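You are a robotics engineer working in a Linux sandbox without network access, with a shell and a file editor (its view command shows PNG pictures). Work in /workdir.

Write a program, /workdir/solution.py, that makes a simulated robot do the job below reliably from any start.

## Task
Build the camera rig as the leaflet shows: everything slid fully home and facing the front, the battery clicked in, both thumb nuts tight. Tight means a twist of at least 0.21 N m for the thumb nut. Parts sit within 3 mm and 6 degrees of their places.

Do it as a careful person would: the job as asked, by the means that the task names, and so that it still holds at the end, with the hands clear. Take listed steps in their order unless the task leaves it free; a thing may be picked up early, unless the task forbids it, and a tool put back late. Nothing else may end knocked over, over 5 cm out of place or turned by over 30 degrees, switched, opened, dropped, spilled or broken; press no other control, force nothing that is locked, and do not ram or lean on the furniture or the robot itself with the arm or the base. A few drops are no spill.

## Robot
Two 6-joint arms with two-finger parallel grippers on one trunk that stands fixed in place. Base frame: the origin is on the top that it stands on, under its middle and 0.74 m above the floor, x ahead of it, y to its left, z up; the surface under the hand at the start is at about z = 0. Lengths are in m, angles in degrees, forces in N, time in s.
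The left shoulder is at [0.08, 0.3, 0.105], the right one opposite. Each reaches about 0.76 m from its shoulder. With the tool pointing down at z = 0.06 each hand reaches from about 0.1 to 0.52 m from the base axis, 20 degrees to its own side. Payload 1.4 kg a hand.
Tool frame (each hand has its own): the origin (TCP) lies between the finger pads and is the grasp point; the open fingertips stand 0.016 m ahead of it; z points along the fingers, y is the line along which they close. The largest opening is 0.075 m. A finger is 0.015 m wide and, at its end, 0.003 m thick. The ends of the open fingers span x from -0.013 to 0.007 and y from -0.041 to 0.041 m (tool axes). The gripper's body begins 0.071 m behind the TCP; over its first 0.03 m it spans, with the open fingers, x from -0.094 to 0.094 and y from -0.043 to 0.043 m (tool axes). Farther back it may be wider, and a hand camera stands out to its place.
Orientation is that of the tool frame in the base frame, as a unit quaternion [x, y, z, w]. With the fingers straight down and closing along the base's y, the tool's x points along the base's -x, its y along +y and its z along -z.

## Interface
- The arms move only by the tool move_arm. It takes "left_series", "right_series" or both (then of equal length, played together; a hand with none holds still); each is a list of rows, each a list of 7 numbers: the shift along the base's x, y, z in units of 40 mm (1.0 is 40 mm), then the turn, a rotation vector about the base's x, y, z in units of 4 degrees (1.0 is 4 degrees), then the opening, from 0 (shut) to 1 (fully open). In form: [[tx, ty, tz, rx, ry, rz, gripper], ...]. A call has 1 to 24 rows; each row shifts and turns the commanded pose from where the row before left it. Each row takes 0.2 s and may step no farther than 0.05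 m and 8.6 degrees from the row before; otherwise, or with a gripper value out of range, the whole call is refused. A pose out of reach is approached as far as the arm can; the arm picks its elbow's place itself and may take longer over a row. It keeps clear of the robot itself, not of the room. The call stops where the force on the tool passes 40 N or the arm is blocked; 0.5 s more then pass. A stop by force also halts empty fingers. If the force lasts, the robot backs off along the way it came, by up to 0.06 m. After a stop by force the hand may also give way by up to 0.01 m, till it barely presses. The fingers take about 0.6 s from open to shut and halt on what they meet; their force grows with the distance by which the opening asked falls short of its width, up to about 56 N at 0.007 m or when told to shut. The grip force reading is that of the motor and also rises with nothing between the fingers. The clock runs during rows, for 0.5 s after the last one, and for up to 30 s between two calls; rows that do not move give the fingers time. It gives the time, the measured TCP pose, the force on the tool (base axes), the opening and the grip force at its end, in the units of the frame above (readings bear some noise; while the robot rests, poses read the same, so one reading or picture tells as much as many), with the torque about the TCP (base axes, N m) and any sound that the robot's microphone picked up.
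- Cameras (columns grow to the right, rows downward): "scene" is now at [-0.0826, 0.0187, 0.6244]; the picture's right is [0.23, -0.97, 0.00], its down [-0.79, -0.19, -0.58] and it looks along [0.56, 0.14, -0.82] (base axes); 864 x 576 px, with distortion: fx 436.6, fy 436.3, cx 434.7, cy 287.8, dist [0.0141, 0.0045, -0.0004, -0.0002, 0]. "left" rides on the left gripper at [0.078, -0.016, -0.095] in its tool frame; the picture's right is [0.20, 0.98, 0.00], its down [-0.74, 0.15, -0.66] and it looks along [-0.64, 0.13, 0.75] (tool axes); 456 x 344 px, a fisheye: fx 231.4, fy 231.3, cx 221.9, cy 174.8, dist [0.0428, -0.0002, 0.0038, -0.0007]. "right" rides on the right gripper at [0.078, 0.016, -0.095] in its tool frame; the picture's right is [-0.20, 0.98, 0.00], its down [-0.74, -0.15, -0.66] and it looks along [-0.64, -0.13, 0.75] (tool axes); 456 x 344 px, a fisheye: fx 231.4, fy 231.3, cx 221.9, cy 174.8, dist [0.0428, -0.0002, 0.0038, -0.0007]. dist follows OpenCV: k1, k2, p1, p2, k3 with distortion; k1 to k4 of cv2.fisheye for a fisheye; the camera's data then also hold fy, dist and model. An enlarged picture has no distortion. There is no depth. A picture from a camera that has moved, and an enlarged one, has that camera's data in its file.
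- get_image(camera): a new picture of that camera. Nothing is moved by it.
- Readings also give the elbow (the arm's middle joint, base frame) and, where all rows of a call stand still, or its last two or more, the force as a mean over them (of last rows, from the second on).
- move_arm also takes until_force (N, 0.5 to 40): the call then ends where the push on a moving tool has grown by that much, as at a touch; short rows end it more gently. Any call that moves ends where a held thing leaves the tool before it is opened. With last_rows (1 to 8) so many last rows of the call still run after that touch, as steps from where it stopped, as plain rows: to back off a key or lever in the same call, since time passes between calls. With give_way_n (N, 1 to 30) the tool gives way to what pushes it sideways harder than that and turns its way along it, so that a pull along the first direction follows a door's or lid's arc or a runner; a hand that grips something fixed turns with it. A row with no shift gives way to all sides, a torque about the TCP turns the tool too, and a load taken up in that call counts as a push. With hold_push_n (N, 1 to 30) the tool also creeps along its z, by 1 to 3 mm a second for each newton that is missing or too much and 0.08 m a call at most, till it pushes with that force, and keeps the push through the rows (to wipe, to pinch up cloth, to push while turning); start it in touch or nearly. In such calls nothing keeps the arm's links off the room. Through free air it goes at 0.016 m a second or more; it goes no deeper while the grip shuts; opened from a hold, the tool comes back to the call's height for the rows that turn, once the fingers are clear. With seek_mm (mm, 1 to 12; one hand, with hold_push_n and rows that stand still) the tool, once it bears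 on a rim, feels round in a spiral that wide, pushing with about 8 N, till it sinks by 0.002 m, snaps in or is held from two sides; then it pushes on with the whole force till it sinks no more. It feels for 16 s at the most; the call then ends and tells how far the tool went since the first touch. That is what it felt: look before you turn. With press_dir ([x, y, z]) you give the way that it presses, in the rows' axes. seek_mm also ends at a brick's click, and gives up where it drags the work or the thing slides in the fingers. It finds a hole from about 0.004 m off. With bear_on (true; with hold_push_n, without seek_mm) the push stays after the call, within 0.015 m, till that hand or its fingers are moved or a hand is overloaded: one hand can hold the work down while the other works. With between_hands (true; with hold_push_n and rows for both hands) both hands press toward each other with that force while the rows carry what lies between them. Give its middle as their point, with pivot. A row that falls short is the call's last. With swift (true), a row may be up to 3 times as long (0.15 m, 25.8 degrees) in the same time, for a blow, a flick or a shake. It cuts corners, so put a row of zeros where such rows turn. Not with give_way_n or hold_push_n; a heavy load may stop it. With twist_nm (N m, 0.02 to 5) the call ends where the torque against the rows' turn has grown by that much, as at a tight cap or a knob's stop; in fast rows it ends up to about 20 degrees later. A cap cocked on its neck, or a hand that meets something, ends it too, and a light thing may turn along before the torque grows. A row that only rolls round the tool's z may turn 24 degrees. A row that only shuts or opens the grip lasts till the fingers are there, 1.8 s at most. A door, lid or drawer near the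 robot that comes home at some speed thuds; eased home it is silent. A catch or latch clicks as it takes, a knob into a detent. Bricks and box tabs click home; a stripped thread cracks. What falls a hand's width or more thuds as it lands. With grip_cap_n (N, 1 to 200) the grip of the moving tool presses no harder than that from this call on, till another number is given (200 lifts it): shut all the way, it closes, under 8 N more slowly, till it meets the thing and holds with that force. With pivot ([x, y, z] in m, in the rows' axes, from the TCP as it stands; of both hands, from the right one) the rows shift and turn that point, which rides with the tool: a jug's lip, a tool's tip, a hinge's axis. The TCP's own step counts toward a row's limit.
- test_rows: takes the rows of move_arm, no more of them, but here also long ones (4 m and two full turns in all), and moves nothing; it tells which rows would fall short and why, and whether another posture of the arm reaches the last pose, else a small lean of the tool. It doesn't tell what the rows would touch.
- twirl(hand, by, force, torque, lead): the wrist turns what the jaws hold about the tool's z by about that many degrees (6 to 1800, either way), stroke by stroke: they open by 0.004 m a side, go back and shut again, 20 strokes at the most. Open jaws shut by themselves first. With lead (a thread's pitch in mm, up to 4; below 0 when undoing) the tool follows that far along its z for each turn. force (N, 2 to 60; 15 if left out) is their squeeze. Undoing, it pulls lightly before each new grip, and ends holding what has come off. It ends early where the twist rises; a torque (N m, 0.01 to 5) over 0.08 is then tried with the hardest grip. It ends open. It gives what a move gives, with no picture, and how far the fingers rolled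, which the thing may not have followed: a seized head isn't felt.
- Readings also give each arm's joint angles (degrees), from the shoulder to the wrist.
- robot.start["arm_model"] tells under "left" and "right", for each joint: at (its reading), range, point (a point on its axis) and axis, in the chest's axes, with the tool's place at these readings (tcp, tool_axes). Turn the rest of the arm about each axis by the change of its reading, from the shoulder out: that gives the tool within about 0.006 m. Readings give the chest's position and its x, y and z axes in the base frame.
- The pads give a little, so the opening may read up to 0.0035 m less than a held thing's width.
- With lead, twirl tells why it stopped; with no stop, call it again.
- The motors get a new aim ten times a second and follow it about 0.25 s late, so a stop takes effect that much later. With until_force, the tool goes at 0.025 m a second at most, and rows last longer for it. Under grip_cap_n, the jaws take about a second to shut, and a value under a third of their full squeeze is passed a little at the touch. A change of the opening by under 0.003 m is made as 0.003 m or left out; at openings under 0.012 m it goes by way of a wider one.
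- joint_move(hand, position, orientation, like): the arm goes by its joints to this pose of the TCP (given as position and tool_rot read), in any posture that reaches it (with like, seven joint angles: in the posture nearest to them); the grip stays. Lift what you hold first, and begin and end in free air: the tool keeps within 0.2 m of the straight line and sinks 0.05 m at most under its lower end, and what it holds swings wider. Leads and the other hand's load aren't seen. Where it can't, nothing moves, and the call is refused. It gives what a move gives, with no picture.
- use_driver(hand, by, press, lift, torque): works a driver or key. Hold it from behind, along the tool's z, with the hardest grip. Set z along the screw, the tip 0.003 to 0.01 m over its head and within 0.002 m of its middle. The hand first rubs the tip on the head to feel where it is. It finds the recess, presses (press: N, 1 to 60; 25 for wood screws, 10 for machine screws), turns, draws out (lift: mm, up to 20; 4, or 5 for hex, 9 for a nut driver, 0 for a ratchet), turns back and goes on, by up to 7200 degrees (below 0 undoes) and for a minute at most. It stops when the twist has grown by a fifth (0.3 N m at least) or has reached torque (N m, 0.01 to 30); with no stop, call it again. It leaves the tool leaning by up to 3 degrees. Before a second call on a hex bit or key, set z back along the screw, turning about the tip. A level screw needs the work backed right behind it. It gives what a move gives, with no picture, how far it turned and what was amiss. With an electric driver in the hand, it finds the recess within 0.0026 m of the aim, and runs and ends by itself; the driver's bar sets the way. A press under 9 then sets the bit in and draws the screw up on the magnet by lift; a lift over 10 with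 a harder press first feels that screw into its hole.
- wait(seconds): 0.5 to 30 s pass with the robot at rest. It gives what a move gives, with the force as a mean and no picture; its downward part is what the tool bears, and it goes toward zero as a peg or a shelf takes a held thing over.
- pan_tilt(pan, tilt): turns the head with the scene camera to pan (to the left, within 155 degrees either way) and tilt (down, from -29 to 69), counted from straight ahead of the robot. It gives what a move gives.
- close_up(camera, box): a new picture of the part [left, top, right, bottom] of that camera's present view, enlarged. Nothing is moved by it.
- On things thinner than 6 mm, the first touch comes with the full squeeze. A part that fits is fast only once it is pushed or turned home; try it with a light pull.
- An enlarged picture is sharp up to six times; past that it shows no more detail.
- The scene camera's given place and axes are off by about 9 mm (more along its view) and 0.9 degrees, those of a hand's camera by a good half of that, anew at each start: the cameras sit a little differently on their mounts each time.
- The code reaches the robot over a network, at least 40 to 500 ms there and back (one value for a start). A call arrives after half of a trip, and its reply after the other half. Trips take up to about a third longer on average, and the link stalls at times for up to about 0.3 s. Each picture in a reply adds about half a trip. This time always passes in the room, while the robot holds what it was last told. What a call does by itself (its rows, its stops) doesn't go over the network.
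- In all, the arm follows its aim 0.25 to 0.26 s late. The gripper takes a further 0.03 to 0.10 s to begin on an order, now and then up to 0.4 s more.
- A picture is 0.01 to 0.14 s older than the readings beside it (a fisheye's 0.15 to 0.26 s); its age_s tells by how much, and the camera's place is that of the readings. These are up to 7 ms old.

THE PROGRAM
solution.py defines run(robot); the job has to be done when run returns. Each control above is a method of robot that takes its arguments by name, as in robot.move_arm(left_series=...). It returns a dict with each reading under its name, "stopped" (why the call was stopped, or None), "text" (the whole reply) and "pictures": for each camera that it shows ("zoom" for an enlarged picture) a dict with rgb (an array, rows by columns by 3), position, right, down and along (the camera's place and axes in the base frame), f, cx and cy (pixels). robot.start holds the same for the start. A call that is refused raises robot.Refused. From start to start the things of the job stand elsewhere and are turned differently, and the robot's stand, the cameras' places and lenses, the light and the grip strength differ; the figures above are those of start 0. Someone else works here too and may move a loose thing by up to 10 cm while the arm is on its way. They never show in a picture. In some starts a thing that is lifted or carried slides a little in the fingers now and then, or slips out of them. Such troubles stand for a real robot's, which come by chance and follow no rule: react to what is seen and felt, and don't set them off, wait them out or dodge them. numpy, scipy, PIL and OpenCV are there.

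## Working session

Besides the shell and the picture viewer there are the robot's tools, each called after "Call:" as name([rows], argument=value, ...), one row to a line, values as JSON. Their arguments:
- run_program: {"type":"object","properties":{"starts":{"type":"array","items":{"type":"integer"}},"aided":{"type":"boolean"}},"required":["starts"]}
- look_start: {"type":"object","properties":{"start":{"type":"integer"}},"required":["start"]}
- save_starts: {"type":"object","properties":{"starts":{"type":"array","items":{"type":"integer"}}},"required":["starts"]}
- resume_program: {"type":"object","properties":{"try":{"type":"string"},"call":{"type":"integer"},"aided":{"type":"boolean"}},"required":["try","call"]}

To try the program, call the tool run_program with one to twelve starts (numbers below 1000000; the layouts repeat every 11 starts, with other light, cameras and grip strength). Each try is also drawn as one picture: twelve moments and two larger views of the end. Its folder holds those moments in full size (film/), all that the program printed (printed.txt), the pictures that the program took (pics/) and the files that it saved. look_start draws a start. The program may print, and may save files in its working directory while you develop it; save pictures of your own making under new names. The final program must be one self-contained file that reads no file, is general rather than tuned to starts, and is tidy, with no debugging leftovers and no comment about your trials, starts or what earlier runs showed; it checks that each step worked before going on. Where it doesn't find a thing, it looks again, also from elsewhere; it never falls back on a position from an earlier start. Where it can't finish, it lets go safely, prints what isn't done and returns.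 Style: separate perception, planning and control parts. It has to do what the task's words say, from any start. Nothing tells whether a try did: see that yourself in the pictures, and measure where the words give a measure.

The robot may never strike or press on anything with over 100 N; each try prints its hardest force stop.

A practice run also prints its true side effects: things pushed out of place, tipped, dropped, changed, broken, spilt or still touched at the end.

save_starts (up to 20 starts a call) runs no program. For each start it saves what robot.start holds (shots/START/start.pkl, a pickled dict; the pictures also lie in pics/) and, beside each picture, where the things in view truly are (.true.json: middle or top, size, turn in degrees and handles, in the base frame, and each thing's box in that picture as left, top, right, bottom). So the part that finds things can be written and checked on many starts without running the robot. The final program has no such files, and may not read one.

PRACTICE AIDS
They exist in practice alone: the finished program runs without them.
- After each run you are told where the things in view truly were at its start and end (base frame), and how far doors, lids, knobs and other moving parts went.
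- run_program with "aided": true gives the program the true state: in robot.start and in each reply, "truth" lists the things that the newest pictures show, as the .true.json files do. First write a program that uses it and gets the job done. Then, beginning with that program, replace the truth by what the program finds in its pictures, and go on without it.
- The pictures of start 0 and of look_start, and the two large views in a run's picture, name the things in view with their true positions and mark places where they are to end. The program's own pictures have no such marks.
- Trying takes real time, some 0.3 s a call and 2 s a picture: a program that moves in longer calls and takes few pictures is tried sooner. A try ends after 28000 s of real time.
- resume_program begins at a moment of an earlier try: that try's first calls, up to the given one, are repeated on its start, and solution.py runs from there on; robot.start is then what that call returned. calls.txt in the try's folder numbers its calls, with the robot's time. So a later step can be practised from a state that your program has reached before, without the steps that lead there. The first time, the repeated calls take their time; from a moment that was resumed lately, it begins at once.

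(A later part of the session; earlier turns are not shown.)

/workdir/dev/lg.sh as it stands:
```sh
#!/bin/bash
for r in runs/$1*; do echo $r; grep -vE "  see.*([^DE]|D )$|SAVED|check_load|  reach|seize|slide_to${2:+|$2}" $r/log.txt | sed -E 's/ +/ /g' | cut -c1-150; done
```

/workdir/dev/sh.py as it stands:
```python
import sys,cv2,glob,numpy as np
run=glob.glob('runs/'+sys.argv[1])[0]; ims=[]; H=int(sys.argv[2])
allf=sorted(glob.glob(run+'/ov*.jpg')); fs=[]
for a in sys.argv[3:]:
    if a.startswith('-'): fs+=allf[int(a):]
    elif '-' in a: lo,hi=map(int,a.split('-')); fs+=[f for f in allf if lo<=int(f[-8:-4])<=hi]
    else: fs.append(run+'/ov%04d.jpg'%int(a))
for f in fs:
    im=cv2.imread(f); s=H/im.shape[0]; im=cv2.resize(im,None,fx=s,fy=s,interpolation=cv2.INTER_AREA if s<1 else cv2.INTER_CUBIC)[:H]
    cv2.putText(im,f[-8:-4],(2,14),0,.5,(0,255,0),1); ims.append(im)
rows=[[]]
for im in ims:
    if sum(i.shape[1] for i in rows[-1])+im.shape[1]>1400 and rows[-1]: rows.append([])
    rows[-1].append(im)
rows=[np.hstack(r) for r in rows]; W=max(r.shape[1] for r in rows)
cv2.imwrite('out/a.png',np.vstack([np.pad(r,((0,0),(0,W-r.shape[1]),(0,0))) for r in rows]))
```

```bash
cd /workdir; dev/lg.sh 032_start9; tail -8 runs/032_start9/log.txt;  tail -12 runs/032_start1/log.txt; python3 dev/sh.py '032_start9' 300 -3; cp out/a.png out/b.png;  python3 dev/sh.py '032_start1' 300 -2; python3 -c "
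import cv2,numpy as np
a,b=cv2.imread('out/b.png'),cv2.imread('out/a.png'); cv2.imwrite('out/a.png',np.hstack([a,b]))"
```

```text
runs/032_start9
14 ===== camera cpu 1 06:58:48
14 plan_leg camera l(0, -15, 39.5)50deg cost 0.9 seat
32 approach [[0.4, -47.4, 5.3]] doubt [0.3 0.3 0.3 0.2 0.1 0.2]
33 home_in 0.78
35 try_mouth 0 True [[-0.5, -34.2, 0.8]] [ 0. -3. -2.]
40 advance short -0.2 beside 0.7 turn 0.4
45 inspect short 0.1 beside 0.5 turn 0.8
45 ===== battery cpu 3 06:59:37
45 plan_leg battery l(0, 0, 37.5)20deg cost 0.2 seat
62 approach [[-0.3, 0.5, 31.5], [-0.3, 0.7, 31.5]] doubt [0.3 0.3 0.4 0.3 0.3 0.4]
64 home_in 0.34
65 try_mouth 0 True [[0.3, 0.4, 19.9], [0.3, 0.4, 19.9]] [-2. 4. 1.]
67 wiggle (3,) short 16.7 beside 0.1 turn 0.9 [-1. 1. 3.]
71 advance short 11.0 beside 0.1 turn 0.6
76 inspect short 10.8 beside 0.4 turn 0.5
84 text: heard: snap
89 inspect short -0.8 beside 0.6 turn 0.6
89 ===== hood cpu 6 07:00:54
89 plan_leg grip l(0, 0, 48)50deg cost 0.9 put [0.12 0. ]
111 plan_leg hood l(0, 0, 38)60deg cost 2.7 seat
133 approach [[0.2, -22.7, -0.5]] doubt [0.3 0.3 0.3 0.2 0.2 0.3]
135 home_in 0.17
136 try_mouth 0 True [[-0.4, -10.6, 0.3]] [ 0. -3. -1.]
139 advance short 0.6 beside 0.6 turn 0.8
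143 see l camera 1.10 446mm [0.2 1.1 0.3 1.9 -0.2 -1.3] WIDE
144 inspect short 0.9 beside 0.4 turn 1.0
144 ===== left grip cpu 13 07:02:35
144 plan_leg grip l(0, 0, 65)30deg cost 0.9 seat
162 approach [[1.0, 0.9, 128.6]] doubt [0.6 0.5 0.6 0.3 0.3 1.0]
166 home_in 0.41
167 try_mouth 0 True [[-0.1, -0.6, 118.6]] [-2. 3. 2.]
174 wiggle (3,) short 0.5 beside 1.4 turn 0.2 [-2. 2. 0.]
176 advance short 0.8 beside 0.7 turn 0.4
181 inspect short 0.9 beside 0.4 turn 0.6
181 ===== right grip cpu 15 07:03:59
181 plan_leg grip r(0, 0, 65)30deg cost 0.6 seat
187 see r grip 0.18 349mm [2.9 3.6 1.2 -0.2 -0.8 -0.1] BAD
187 TROUBLE the grip is not where it was
181      see s stand 1.04 147mm [0.0 0.3 0.1 0.0 0.0 -0.1] 
181      see s grip 0.90 191mm [0.0 0.5 0.1 0.5 -0.1 -0.0] 
181   inspect short 0.9 beside 0.4 turn 0.6
181 SAVED left grip
181 ===== right grip cpu 15 07:03:59
181   plan_leg grip r(0, 0, 65)30deg cost 0.6 seat
187      see r grip 0.18 349mm [2.9 3.6 1.2 -0.2 -0.8 -0.1]  BAD
187 TROUBLE the grip is not where it was
11      see s bar 1.03 1540mm [-0.6 0.3 0.4 0.1 -0.2 0.3] 
12      see s light 1.23 547mm [-0.0 0.1 0.1 -0.2 0.2 -0.1] 
13      see s battery 0.59 365mm [0.4 -0.3 -0.7 -0.6 -0.4 0.2] 
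14      see s holder 1.16 535mm [0.1 0.7 0.4 0.1 -0.3 -0.5] 
14 SAVED start
14 ===== camera cpu 1 06:58:47
14   plan_leg camera l(0, -32, 39.5)20deg cost 3.9 seat
17      see l camera 1.11 798mm [1.8 -5.3 -5.7 -2.3 -1.1 0.4] 
19      see l camera 1.12 630mm [0.4 -0.5 0.4 -0.3 0.1 0.1] 
21   reach [-1.0 0.9 -0.4 -0.1 -0.1 -0.1]
22   seize 39.1/40 59.7
23 TROUBLE the left arm was stopped: stopped in row 6 (left hand): the held thing left the tool; the commanded pose is now the measured one
```

View /workdir/out/a.png

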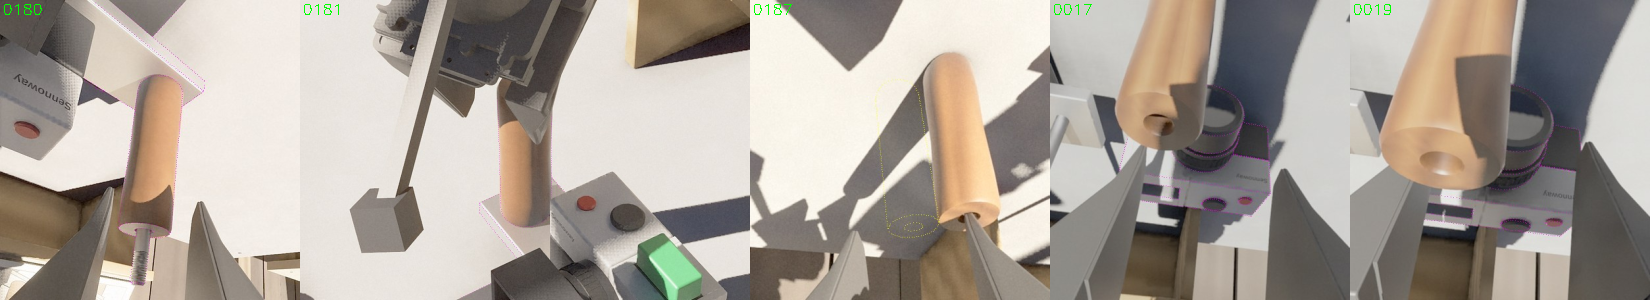

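```bash
cd /workdir && wc -l src/*.py dev/*.py && cat src/a_geometry.py src/b_solids.py
```

```text
   203 src/a_geometry.py
   234 src/b_solids.py
   115 src/c_models.py
   239 src/d_vision.py
   214 src/e_belief.py
   245 src/f_world.py
   144 src/g_paths.py
   519 src/h_grasps.py
   214 src/i_control.py
   390 src/j_skills.py
    22 dev/a1.py
    32 dev/a2.py
    10 dev/a3.py
     9 dev/a4.py
    12 dev/a5.py
    13 dev/a6.py
     8 dev/a7.py
    15 dev/a8.py
    28 dev/b1.py
    23 dev/b2.py
    25 dev/b3.py
    15 dev/b4.py
     8 dev/build.py
    20 dev/cal1.py
    13 dev/data.py
    12 dev/e1.py
     9 dev/ed.py
    25 dev/env.py
    26 dev/exp1.py
    13 dev/exp2.py
    27 dev/exp3.py
    32 dev/exp4.py
    19 dev/exp5.py
    16 dev/exp6.py
    25 dev/f1.py
     6 dev/f2.py
    15 dev/g1.py
   110 dev/hooks.py
    17 dev/k0.py
    14 dev/k1.py
    10 dev/k2.py
    18 dev/leaf.py
    16 dev/m1.py
    21 dev/m2.py
    25 dev/m3.py
    40 dev/m4.py
    49 dev/m5.py
    64 dev/m6.py
    65 dev/m7.py
    32 dev/m8.py
    27 dev/mini.py
    44 dev/mini2.py
    20 dev/nut_head.py
    20 dev/obs.py
    12 dev/ov.py
    38 dev/p1.py
    28 dev/p2.py
    34 dev/p3.py
    10 dev/q.py
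    15 dev/rect.py
    16 dev/s1.py
    13 dev/s2.py
    16 dev/sh.py
    84 dev/shapes.py
     7 dev/show.py
    20 dev/stitch.py
     9 dev/t1.py
    13 dev/t2.py
    43 dev/tune.py
     8 dev/v1.py
     9 dev/v2.py
    22 dev/v3.py
    14 dev/v4.py
    12 dev/v5.py
    64 dev/v6.py
    17 dev/v7.py
  4091 total
"""Builds the camera rig of the leaflet with a two-armed robot."""
import itertools
import math
from typing import NamedTuple

import cv2
import numpy as np
from scipy import ndimage, optimize
from scipy.spatial import ConvexHull
from scipy.spatial.transform import Rotation

# =====================================================================================
# Geometry and kinematics
# =====================================================================================

MM = 1e-3
DEG = math.pi / 180
X, Y, Z = np.eye(3)
HANDS = ("left", "right")


def unit(v):
    v = np.asarray(v, float)
    return v / (np.linalg.norm(v, axis=-1, keepdims=True) + 1e-12)


def rot(vector):
    """Rotation matrix of a rotation vector."""
    return cv2.Rodrigues(np.asarray(vector, float).reshape(3, 1))[0]


def rotvec(matrix):
    return Rotation.from_matrix(matrix).as_rotvec()


def pose(position=(0, 0, 0), rotation=None):
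    T = np.eye(4)
    T[:3, 3] = position
    if rotation is not None:
        T[:3, :3] = rotation
    return T


def shift(x=0.0, y=0.0, z=0.0):
    return pose((x, y, z))


def turn(axis, angle):
    return pose(rotation=rot(np.asarray(axis, float) * angle))


def flat_pose(x, y, yaw, z=0.0):
    return pose((x, y, z), rot(Z * yaw))


def yaw_of(T):
    return math.atan2(T[1, 0], T[0, 0])


def inv(T):
    return pose(-T[:3, :3].T @ T[:3, 3], T[:3, :3].T)


def apply(T, points):
    return np.asarray(points, float) @ T[:3, :3].T + T[:3, 3]


def twist_pose(twist):
    """Pose of a small motion given as shift and rotation vector."""
    return pose(twist[:3], rot(twist[3:]))


def pose_twist(T):
    return np.concatenate([T[:3, 3], rotvec(T[:3, :3])])


def pose_gap(A, B):
    """Distance and angle between two poses."""
    return np.linalg.norm(A[:3, 3] - B[:3, 3]), np.linalg.norm(rotvec(A[:3, :3].T @ B[:3, :3]))


def blend(A, B, share):
    return pose(A[:3, 3] + share * (B[:3, 3] - A[:3, 3]),
                rot(share * rotvec(B[:3, :3] @ A[:3, :3].T)) @ A[:3, :3])


def wrap(angle):
    return (angle + math.pi) % (2 * math.pi) - math.pi


def spread_of(shift_mm, turn_deg):
    """Standard deviations of a twist; either part is one number or three."""
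    return np.concatenate([np.ones(3) * shift_mm * MM, np.ones(3) * turn_deg * DEG])


class Kinematics:
    """One arm. Its joints: swing, shoulder, elbow, wrist pitch, wrist yaw, roll (radians)."""

    UPPER = 0.264
    FORE = (0.245, 0.060)
    WRIST = 0.074
    TOOL = np.array([0.044, 0.0, 0.1663])
    SHOULDER_OUT = 0.02
    SHOULDER_HEIGHT = 0.105
    LIMB_RADII = np.array([0.05, 0.045, 0.05, 0.04, 0.04, 0.036])

    def __init__(self, hand, model):
        self.sign = -1.0 if hand == "left" else 1.0
        self.base = np.array([model["point"][0][0], model["point"][0][1], 0.0])
        ends = [self.from_reading(end) for end in np.array(model["range"], float).T]
        self.low, self.high = np.minimum(*ends), np.maximum(*ends)

    def from_reading(self, angles):
        a = np.asarray(angles, float)
        return DEG * np.array([self.sign * a[0], a[1], a[3], a[4], self.sign * (90 - a[5]), self.sign * a[6]])

    def measure(self, angles, T):
        """Joint angles that suit both their own readings and that of the tool."""
        q, weights = self.from_reading(angles), 1 / spread_of(0.08, 0.07)
        own, slopes = self.tool(q), self.jacobian(q) * weights[:, None]
        miss = np.concatenate([T[:3, 3] - own[:3, 3], rotvec(T[:3, :3] @ own[:3, :3].T)]) * weights
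        return q + np.linalg.solve(slopes.T @ slopes + np.eye(6) / (0.04 * DEG) ** 2, slopes.T @ miss)

    def chain(self, q):
        """Joint points (..., 6, 3), joint axes (..., 6, 3) and tool pose (..., 4, 4)."""
        q = np.asarray(q, float)
        c, s = np.cos(q[..., 0]), np.sin(q[..., 0])
        out = np.stack([c, s, 0 * c], -1)
        side = np.stack([-s, c, 0 * c], -1)
        up = np.zeros_like(out) + Z

        def pitched(angle):
            return np.sin(angle)[..., None] * out + np.cos(angle)[..., None] * up

        def mix(angle, a, b):
            return np.cos(angle)[..., None] * a + np.sin(angle)[..., None] * b

        fore = q[..., 1] + q[..., 2]
        hand = fore + q[..., 3]
        base = np.zeros_like(out) + self.base
        shoulder = base + self.SHOULDER_OUT * out + self.SHOULDER_HEIGHT * up
        elbow = shoulder + self.UPPER * pitched(q[..., 1])
        wrist = elbow + self.FORE[0] * pitched(fore) + self.FORE[1] * pitched(fore - math.pi / 2)
        ahead, over = pitched(hand), pitched(hand - math.pi / 2)
        centre = wrist + self.WRIST * ahead
        z = mix(q[..., 4], ahead, side)
        across = mix(q[..., 4], side, -ahead)
        x, y = mix(q[..., 5], -over, across), mix(q[..., 5], across, over)
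        T = np.zeros(q.shape[:-1] + (4, 4))
        T[..., :3, 0], T[..., :3, 1], T[..., :3, 2] = x, y, z
        T[..., :3, 3] = centre + self.TOOL[0] * x + self.TOOL[2] * z
        T[..., 3, 3] = 1
        return (np.stack([base, shoulder, elbow, wrist, centre, centre], -2),
                np.stack([up, side, side, side, over, z], -2), T)

    def tool(self, q):
        return self.chain(q)[2]

    def limbs(self, q):
        """The links as rods: their ends (..., 6, 2, 3). LIMB_RADII holds their radii."""
        points, axes, _ = self.chain(q)
        base, shoulder, elbow, wrist, centre = np.moveaxis(points[..., :5, :], -2, 0)
        length, rise = self.FORE
        across = (rise * (wrist - elbow) + length * np.cross(wrist - elbow, axes[..., 2, :])) / (length ** 2 + rise ** 2)
        crank, housing = elbow + rise * across, centre + 0.06 * axes[..., 4, :]
        ends = (base, shoulder), (shoulder, elbow), (elbow, crank), (crank, wrist), (wrist, housing), (housing, centre)
        return np.stack([np.stack(pair, -2) for pair in ends], -3)

    def jacobian(self, q):
        """Shift of the TCP and turn of the tool, in base axes, per radian of each joint."""
        points, axes, T = self.chain(q)
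        return np.vstack([np.cross(axes, T[:3, 3] - points).T, axes.T])

    def solve(self, T):
        """Joint angles for tool poses (..., 4, 4), and how far (radians) they stay inside their ranges."""
        x, z = T[..., :3, 0], T[..., :3, 2]
        centre = T[..., :3, 3] - self.TOOL[0] * x - self.TOOL[2] * z - self.base
        swing = np.arctan2(centre[..., 1], centre[..., 0])
        out = np.stack([np.cos(swing), np.sin(swing), 0 * swing], -1)
        side = np.stack([-np.sin(swing), np.cos(swing), 0 * swing], -1)
        yaw = np.arcsin(np.clip((z * side).sum(-1), -1, 1))
        hand = (np.arctan2((z * out).sum(-1), z[..., 2]) + math.pi / 4) % (2 * math.pi) - math.pi / 4
        ahead = np.sin(hand)[..., None] * out + np.cos(hand)[..., None] * Z
        over = np.cross(ahead, side)
        roll = np.arctan2((x * np.cross(over, z)).sum(-1), -(x * over).sum(-1))
        wrist = centre - self.WRIST * ahead
        r, h = (wrist * out).sum(-1) - self.SHOULDER_OUT, wrist[..., 2] - self.SHOULDER_HEIGHT
        fore, crank = math.hypot(*self.FORE), math.atan2(self.FORE[1], self.FORE[0])
        cosine = (r * r + h * h - self.UPPER ** 2 - fore ** 2) / (2 * self.UPPER * fore)
        bend = np.arccos(np.clip(cosine, -1, 1))
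        shoulder = np.arctan2(r, h) - np.arctan2(fore * np.sin(bend), self.UPPER + fore * np.cos(bend))
        elbow = bend + crank
        q = np.stack([swing, shoulder, elbow, wrap(hand - shoulder - elbow), yaw, roll], -1)
        room = np.minimum(q - self.low, self.high - q).min(-1)
        return q, np.minimum(room, np.where(cosine < 1, bend / 2.5, 1 - cosine))

    def nearest(self, T, q):
        """Joint angles near q, within their ranges, that reach a pose's place and come closest to its turn."""
        def miss(angles):
            return pose_twist(inv(T) @ self.tool(angles)) * [1, 1, 1, 0.04, 0.04, 0.04]

        low, high = self.low + 2 * DEG, self.high - 2 * DEG
        return optimize.least_squares(miss, np.clip(q, low, high), bounds=(low, high), xtol=1e-4).x


# =====================================================================================
# Solids: the shapes that the parts are modelled from
# =====================================================================================

class Block:
    """The convex hull of some corners (mm), with a colour and rounded edges."""

    def __init__(self, corners, colour, bevel=0.4, drawn=True):
        self.corners = np.asarray(corners, float) * MM
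        self.colour, self.bevel, self.drawn = colour, bevel * MM, drawn
        planes = ConvexHull(self.corners).equations
        self.planes = planes[np.unique(planes.round(5) + 0.0, axis=0, return_index=True)[1]]

    def distance(self, points):
        return (points @ self.planes[:, :3].T + self.planes[:, 3]).max(-1)

    def edges(self, step):
        """Points on the edges with their tangents and the normals of both faces."""
        on = np.abs(self.corners @ self.planes[:, :3].T + self.planes[:, 3]) < 1e-6
        for a, b in itertools.combinations(range(len(self.planes)), 2):
            ends = self.corners[on[:, a] & on[:, b]]
            if len(ends) < 2 or self.planes[a, :3] @ self.planes[b, :3] > 0.95:
                continue
            tangent = unit(np.cross(self.planes[a, :3], self.planes[b, :3]))
            first, last = ends[np.argmin(ends @ tangent)], ends[np.argmax(ends @ tangent)]
            count = max(1, int(np.linalg.norm(last - first) / step + 0.01))
            points = first + ((np.arange(count) + 0.5) / count)[:, None] * (last - first)
            yield points, tangent, self.planes[a, :3], self.planes[b, :3]

    def faces(self, step):
        spans = [np.arange(a, b + step, step) for a, b in zip(self.corners.min(0), self.corners.max(0))]
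        grid = np.stack(np.meshgrid(*spans), -1).reshape(-1, 3)
        for plane in self.planes:
            height = grid @ plane[:3] + plane[3]
            points = (grid - height[:, None] * plane[:3])[np.abs(height) < 0.55 * step]
            yield points[self.distance(points) < 1e-6]


class Drum:
    """A cylinder or tube (mm) between two points on its axis."""

    def __init__(self, start, end, radius, colour, bore=0.0, bevel=0.4, drawn=True):
        self.start, self.end = np.asarray(start, float) * MM, np.asarray(end, float) * MM
        self.radius, self.bore, self.bevel = radius * MM, bore * MM, bevel * MM
        self.colour, self.drawn = colour, drawn
        self.axis, self.length = unit(self.end - self.start), np.linalg.norm(self.end - self.start)
        self.u = unit(np.cross(self.axis, X if abs(self.axis[0]) < 0.9 else Y))
        self.v = np.cross(self.axis, self.u)
        ring = self.ring(12)[0] * self.radius * 1.03
        self.corners = np.vstack([self.start + ring, self.end + ring])

    def ring(self, count):
        angle = (np.arange(count)[:, None] + 0.5) * 2 * math.pi / count
        return np.cos(angle) * self.u + np.sin(angle) * self.v, np.cos(angle) * self.v - np.sin(angle) * self.u

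    def distance(self, points):
        along = (points - self.start) @ self.axis
        radial = np.linalg.norm(points - self.start - along[..., None] * self.axis, axis=-1)
        beyond, aside = np.maximum(-along, along - self.length), radial - self.radius
        return np.where((beyond > 0) & (aside > 0), np.hypot(beyond, aside), np.maximum(beyond, aside))

    def edges(self, step):
        for radius, outward in ((self.radius, 1), (self.bore, -1)):
            if radius > 0:
                normals, tangents = self.ring(max(10, int(2 * math.pi * radius / step)))
                yield self.start + radius * normals, tangents, outward * normals, -self.axis
                yield self.end + radius * normals, tangents, outward * normals, self.axis

    def faces(self, step):
        for along in np.arange(step, self.length, step):
            yield self.start + along * self.axis + self.radius * self.ring(int(7 * self.radius / step) + 3)[0]
        for radius, end in itertools.product(np.arange(self.bore, self.radius, step), (self.start, self.end)):
            yield end + radius * self.ring(int(7 * radius / step) + 1)[0]

    def flanks(self, eye, step):
        """Points on the two straight outlines that the drum shows to an eye, and their normals."""
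        toward = eye - self.start
        toward = toward - (toward @ self.axis) * self.axis
        share = self.radius / np.linalg.norm(toward)
        if share >= 1:
            return np.zeros((0, 3)), np.zeros((0, 3))
        toward = unit(toward)
        sides = share * toward + np.outer([-1, 1], math.sqrt(1 - share ** 2) * np.cross(self.axis, toward))
        count = max(1, int(self.length / step + 0.01))
        line = self.start + ((np.arange(count) + 0.5) / count * self.length)[:, None] * self.axis
        normals = np.repeat(sides, count, 0)
        return np.tile(line, (2, 1)) + self.radius * normals, normals

    def cast(self, eye, rays):
        """Distances to the first hits of rays from one eye, and the normals there."""
        o = eye - self.start
        oa, ra = o @ self.axis, rays @ self.axis
        op, rp = o - oa * self.axis, rays - ra[:, None] * self.axis
        a, b = (rp * rp).sum(1) + 1e-12, rp @ op
        ra = np.where(np.abs(ra) < 1e-9, 1e-9, ra)
        ends = np.stack([-oa / ra, (self.length - oa) / ra])

        def crossing(radius):
            square = b * b - a * (op @ op - radius ** 2)
            root = np.sqrt(np.maximum(square, 0))
            return np.where(square > 0, (-b - root) / a, np.inf), (-b + root) / a

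        enter, leave = crossing(self.radius)
        on_end = ends.min(0) > enter
        t, leave = np.maximum(enter, ends.min(0)), np.minimum(leave, ends.max(0))
        sign = np.ones(len(rays))
        if self.bore > 0:
            hole_in, hole_out = crossing(self.bore)
            inside = (t > hole_in) & (t < hole_out)
            t, on_end, sign = np.where(inside, hole_out, t), on_end & ~inside, np.where(inside, -1, 1)
        hit = (t < leave) & (t > 0)
        radial = sign[:, None] * unit(op + np.where(hit, t, 0)[:, None] * rp)
        return np.where(hit, t, np.inf), np.where(on_end[:, None], -np.sign(ra)[:, None] * self.axis, radial)


def box(x, y, z, colour, bevel=0.4, drawn=True):
    """A block from its spans in mm; a single number stands for plus and minus that much."""
    spans = [(-s, s) if np.isscalar(s) else s for s in (x, y, z)]
    return Block(list(itertools.product(*spans)), colour, bevel, drawn)


def slab(outline, z, colour, bevel=0.4, drawn=True):
    """An upright prism on a convex outline."""
    return Block([(x, y, h) for x, y in outline for h in z], colour, bevel, drawn)


class Model:
    """A rigid thing made of solids."""

    STEP = 1.5 * MM

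    def __init__(self, solids):
        self.blocks = [s for s in solids if isinstance(s, Block)]
        self.drums = [s for s in solids if isinstance(s, Drum)]
        self.solids = self.blocks + self.drums
        self.colours = np.array([s.colour for s in self.solids], float)
        self.corners = np.vstack([s.corners for s in self.solids])
        self.low, self.high = self.corners.min(0), self.corners.max(0)
        self.centre = (self.low + self.high) / 2
        self.radius = np.linalg.norm(self.corners - self.centre, axis=1).max()
        self.planes = np.zeros((max([len(b.planes) for b in self.blocks] + [1]), len(self.blocks), 4), np.float32)
        for i, block in enumerate(self.blocks):
            self.planes[:, i] = np.resize(block.planes, (len(self.planes), 4))
        self._creases, self._skins = None, {}

    def distance(self, points):
        """A lower bound of the distance of points from the model; negative inside."""
        found = [drum.distance(points) for drum in self.drums]
        if self.blocks:
            heights = self.planes[..., :3] @ points.T.astype(np.float32) + self.planes[..., 3:]
            found.append(heights.max(0).min(0))
        return np.maximum(np.min(found, axis=0), self.box_distance(points))

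    def box_distance(self, points):
        outside = np.abs(points - self.centre) - (self.high - self.low) / 2
        return np.linalg.norm(np.maximum(outside, 0), axis=-1) + np.minimum(outside.max(-1), 0)

    def skin(self, step):
        """Points all over the surface, about a step apart, in compact groups of 16."""
        if step not in self._skins:
            points = np.vstack([block.corners for block in self.blocks]
                               + [edge[0] for solid in self.solids for edge in solid.edges(step)]
                               + [face for solid in self.solids for face in solid.faces(step)])
            points = points[self.distance(points) > -0.1 * MM]
            todo, groups = [points[np.unique(np.floor(points / (0.8 * step)), axis=0, return_index=True)[1]]], []
            while todo:
                group = todo.pop()
                if len(group) <= 16:
                    groups.append(np.resize(group, (16, 3)))
                else:
                    order = np.argsort(group[:, np.ptp(group, axis=0).argmax()])
                    todo += np.split(group[order], [16 * ((len(group) + 15) // 32)])
            self._skins[step] = np.array(groups)
        return self._skins[step]

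    def creases(self):
        if self._creases is None:
            rows = [np.zeros((0, 13))]
            for solid in self.solids:
                for points, *vectors in solid.edges(self.STEP) if solid.drawn else ():
                    rows.append(np.hstack([points] + [np.broadcast_to(v, points.shape) for v in vectors]
                                          + [np.full((len(points), 1), solid.bevel)]))
            self._creases = np.vstack(rows)
        return self._creases

    def outline(self, eye):
        """Points where an eye may see an edge: on the sharp shape, on the rounded one, and their tangents."""
        rows = self.creases()
        points, tangents, one, two, bevel = rows[:, :3], rows[:, 3:6], rows[:, 6:9], rows[:, 9:12], rows[:, 12:]
        sight = eye - points
        sees_one, sees_two = (sight * one).sum(1) > 0, (sight * two).sum(1) > 0
        middle = unit(one + two)
        grazing = unit(np.cross(tangents, sight))
        grazing *= np.sign((grazing * middle).sum(1))[:, None]
        core = points - bevel * middle / np.maximum((middle * one).sum(1), 0.5)[:, None]
        rounded = core + bevel * np.where((sees_one & sees_two)[:, None], middle, grazing)
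        keep = sees_one | sees_two
        found = [(points[keep], rounded[keep], tangents[keep])]
        for drum in self.drums:
            if drum.drawn:
                flank = drum.flanks(eye, self.STEP)[0]
                found.append((flank, flank, np.broadcast_to(drum.axis, flank.shape)))
        return [np.vstack(column) for column in zip(*found)]

    def cast(self, eye, rays):
        """First hits of rays from one eye: distances, normals and the solids' numbers."""
        t, normals, which = np.full(len(rays), np.inf), np.zeros((len(rays), 3)), np.zeros(len(rays), int)
        toward = self.centre - eye
        near = np.flatnonzero(toward @ toward - np.maximum(rays @ toward, 0) ** 2 < self.radius ** 2)
        if not len(near):
            return t, normals, which
        rays, every = rays[near], np.arange(len(near))
        if self.blocks:
            slope = self.planes[..., :3] @ rays.T.astype(np.float32)
            slope[np.abs(slope) < 1e-9] = 1e-9
            cross = -(self.planes[..., :3] @ eye + self.planes[..., 3]).astype(np.float32)[..., None] / slope
            entering = np.where(slope < 0, cross, -np.inf)
            enter, leave = entering.max(0), np.where(slope > 0, cross, np.inf).min(0)
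            enter[(enter >= leave) | (enter <= 0)] = np.inf
            block = enter.argmin(0)
            t[near], which[near] = enter[block, every], block
            normals[near] = self.planes[entering[:, block, every].argmax(0), block, :3]
        for i, drum in enumerate(self.drums):
            toward = (drum.start + drum.end) / 2 - eye
            close = toward @ toward - (rays @ toward) ** 2 < drum.radius ** 2 + drum.length ** 2 / 4
            if close.any():
                hit, normal = drum.cast(eye, rays[close])
                first = hit < t[near[close]] + 1e-5
                index = near[close][first & np.isfinite(hit)]
                first &= np.isfinite(hit)
                t[index], normals[index], which[index] = hit[first], normal[first], len(self.blocks) + i
        return t, normals, which
```

```bash
cd /workdir && cat src/c_models.py
```

```text
# =====================================================================================
# The things of the job. Lengths in mm; x is to the right, -y the front, z = 0 the foot
# =====================================================================================

TABLE_COLOUR = (205, 200, 200)
DARK, SLATE, GREY, WHITE = (62, 62, 64), (100, 100, 104), (175, 172, 175), (215, 215, 220)
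RED, GREEN, BLUE, ORANGE = (215, 70, 62), (75, 190, 110), (105, 150, 210), (235, 160, 65)
WOOD, BRASS, PINE, STEEL = (190, 115, 65), (185, 145, 45), (205, 155, 95), (120, 117, 115)
SIDES = (-1, 1)


def span(side, a, b):
    return sorted((side * a, side * b))


def shoe(x, z, half, gap, slot, front, stop, back, height, lip):
    """A red slide-in shoe that is open to the front."""
    solids = [box((x - half, x + half), (stop, back), (z, z + height), RED)]
    for side in SIDES:
        rail = ((half, front), (half, stop), (gap, stop), (gap, front + 3.5), (gap + 3.5, front))
        solids += [slab([(x + side * a, b) for a, b in rail], (z + lip, z + height), RED),
                   box(sorted((x + side * slot, x + side * half)), (front, stop), (z, z + lip), RED)]
    return solids


def shoe_foot(y):
    """The foot and locking wheel under the light and the microphone."""
    outline = [(i * a, y + j * b) for a, b in ((10, 8.5), (8, 10.5)) for i in SIDES for j in SIDES]
    return [slab(outline, (0, 3.3), GREY, 0.3), Drum((0, y, 3.3), (0, y, 9), 5.5, DARK, drawn=False),
            Drum((0, y, 9), (0, y, 14), 11, DARK, drawn=False)]


def make_models():
    """Each thing's shape; the undrawn solids hide and collide but give no edges."""
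    stand = [box(90, 65, (0, 11.5), DARK, 1.5), box(125, (-15.5, 32.1), (31, 40), GREY, 0.7),
             box(28.2, (-63.3, -15.5), (31, 40), GREY, 0.7), Drum((0, 5, 11), (0, 5, 31), 16, DARK, drawn=False),
             *shoe(0, 40, 27.6, 15.7, 20.5, -16.5, 27.2, 32.1, 8.2, 4.5),
             *[Drum((side * 105, 5, 40), (side * 105, 5, 164), 4, GREY, bevel=0.7) for side in SIDES]]
    bar = [box(125, (-5, 27), (0, 12), GREY, 0.5)]
    for side in SIDES:
        bar += [box(span(side, 29.5, 60.5), (-27, -5), (0, 12), GREY, 0.5),
                Drum((side * 105, 11, -0.02), (side * 105, 11, 12.02), 4.7, STEEL, bevel=0),
                *shoe(side * 45, 12, 15.5, 6.7, 11.5, 0, 22.3, 26.2, 6.2, 4)]
    camera = [box(50, (-4, 36), (10, 42), DARK, 1), box((-50, 10.5), (-4, 36), (42, 69.5), WHITE, 1),
              box((45.1, 50), (-4, 36), (42, 69.5), WHITE, 0.5), box((10.5, 45.1), (-4, 7.6), (42, 69.5), WHITE, 0.5),
              box((10.5, 45.1), (24.3, 36), (42, 69.5), WHITE, 0.5), box(35.5, (36, 36.6), (16, 59.7), DARK, 0),
              Drum((0, -39, 39.5), (0, -22, 39.5), 20, SLATE, bevel=1),
              Drum((0, -22, 39.5), (0, -4, 39.5), 22.1, DARK, bevel=1),
              Drum((-16.3, 22.4, 69.5), (-16.3, 22.4, 71), 9, DARK), Drum((-36.2, 9.7, 69.5), (-36.2, 9.7, 71.3), 4.5, RED),
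              box(19.2, (-6, 38), (0, 4.2), DARK, 0.5), box(14, (-4, 36), (4.2, 10), DARK, drawn=False)]
    hood = [*[box(span(side, 24.7, 28), 15, (0, 50), DARK) for side in SIDES],
            box(24.7, 15, (0, 3.3), DARK), box(24.7, 15, (46.7, 50), DARK),
            Drum((0, -1.2, 25), (0, 14.5, 25), 23.5, DARK, bore=20.2)]
    light = [box(29, (-4.8, 13.5), (16, 59.6), DARK, 1.5), box(23, (-5.1, -4.8), (21, 57), (225, 215, 180), 0),
             box(29, (-13.5, -4.8), (16, 20.3), DARK), *shoe_foot(1.7)]
    for side in SIDES:
        light += [box(span(side, 25.4, 29), (-13.5, -4.8), (20.3, 59), DARK),
                  box(span(side, 21, 25.4), (-13.5, -9.6), (20.3, 59), DARK)]
    microphone = [Drum((0, -42, 34), (0, -1.7, 34), 9.1, GREY, bevel=1), Drum((0, -1.7, 34), (0, 14.5, 34), 13.5, RED, bevel=1),
                  Drum((0, 14.5, 34), (0, 42, 34), 10.2, SLATE, bevel=1), box(5, (1, 11), (14, 22), RED, drawn=False),
                  *shoe_foot(5.8)]
    holder = [box(36, 20, (0, 4.2), PINE, 0.7)]
    for side in SIDES:
        holder += [box(36, span(side, 2.6, 12), (4.2, 22), PINE, 0.7), box(span(side, 26, 36), 2.6, (4.2, 22), PINE, 0.7)]
    plates = []
    for side in SIDES:
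        outline = ((-35, 300), (35, 300), (35, 205.3), (30, 200.3), (-30, 200.3), (-35, 205.3))
        plates += [slab([(60 + x, side * y) for x, y in outline], (-1, 0.1), STEEL, 0),
                   Drum((60, side * 300, 0), (60, side * 300, 160), 46, STEEL, drawn=False),
                   *[Drum((x, side * y, -1), (x, side * y, 0.11), 2.8, TABLE_COLOUR, bevel=0)
                     for x in (40, 80) for y in (210, 250)]]
    board = [(x, y + 0.81 * back, z - 0.59 * back) for x in (-210, 210) for y, z in ((-96.5, 140), (96.5, 405)) for back in (0, 4)]
    easel = [Block(board, WHITE, 0), box(220, (-110, 110), (122, 138), PINE, 1),
             *[box(span(side, 200, 215), (-100, 110), (0, 122), PINE, 1) for side in SIDES],
             Block([(x, y, z) for x in (-210, 210) for y, z in ((-92, 138), (100, 400), (110, 138))], GREY, drawn=False)]
    shapes = dict(
        stand=stand, bar=bar, camera=camera, hood=hood, light=light, microphone=microphone, holder=holder,
        plates=plates, easel=easel,
        windshield=[Drum((0, -18, 15.5), (0, 26, 15.5), 15.7, BLUE, bore=9.5, bevel=1.5),
                    Drum((0, -26, 15.5), (0, -18, 15.5), 12, BLUE, bevel=4, drawn=False)],
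        filter=[box(25, 2.1, (0, 44), ORANGE), box(13, 2.1, (44, 58), ORANGE, 0.7)],
        battery=[box(17, 8, (0, 28.6), DARK, 0.7), box(17, 8, (28.6, 43), GREEN, 1.2)],
        grip=[Drum((0, 0, 0), (0, 0, 95), 14.5, WOOD, bore=4.8, bevel=1.4)],
        nut=[Drum((0, 0, 6), (0, 0, 15), 14.2, BRASS, bore=4, bevel=1.2), Drum((0, 0, 0), (0, 0, 6), 8.5, BRASS, bore=4)])
    return {name: Model(solids) for name, solids in shapes.items()}


def make_finger(side):
    """A finger in the tool's axes; its tip touches the plane y = 0."""
    def section(z, back, thick):
        front, inner = 7 + 1.5 * (16 - z) / 66, -0.2 + 2.6 * (16 - z) / 66
        return [(x, side * y, z) for x in (front, back) for y in (inner, thick)]

    tip, bend, kink = section(16, -3.5, 3.1), section(2, -18.1, 5.4), section(-11, -28.2, 7.5)
    middle, root, plate = section(-35, -46.9, 17.3), section(-50, -62, 23.4), section(-70, -96, 24)
    return Model([Block(tip + bend + kink, STEEL, 0), Block(kink + middle, STEEL, 0),
                  Block(middle + root, STEEL, drawn=False), Block(section(-50, -96, 24) + plate, STEEL, drawn=False)])


def make_palm(hand):
    """The gripper's body and its camera, in the tool's axes."""
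    y = -17 if hand == "left" else 17
    return Model([box((-96, 7), 43, (-91, -62), STEEL, drawn=False), box((-96, -70), 16, (-116, -88), STEEL, drawn=False),
                  Drum((-44, 0, -88), (-44, 0, -196), 30, STEEL, drawn=False),
                  Drum((-20, y / 2, -120), (80, y, -108), 7, STEEL, drawn=False),
                  Drum((85, y - 15, -106), (85, y + 15, -106), 17, STEEL, drawn=False)])


MODELS = make_models()
FINGERS = [make_finger(side) for side in SIDES]
PALMS = {hand: make_palm(hand) for hand in HANDS}
POLE = Model([Drum((0, 0, 0), (0, 0, 45), 52, STEEL, drawn=False), Drum((0, 0, 0), (0, 0, 560), 28, STEEL, drawn=False)])
MOUNTS = [Model([box((20, 100), span(side, 193, 407), (0, 66), STEEL, drawn=False)]) for side in SIDES]
```

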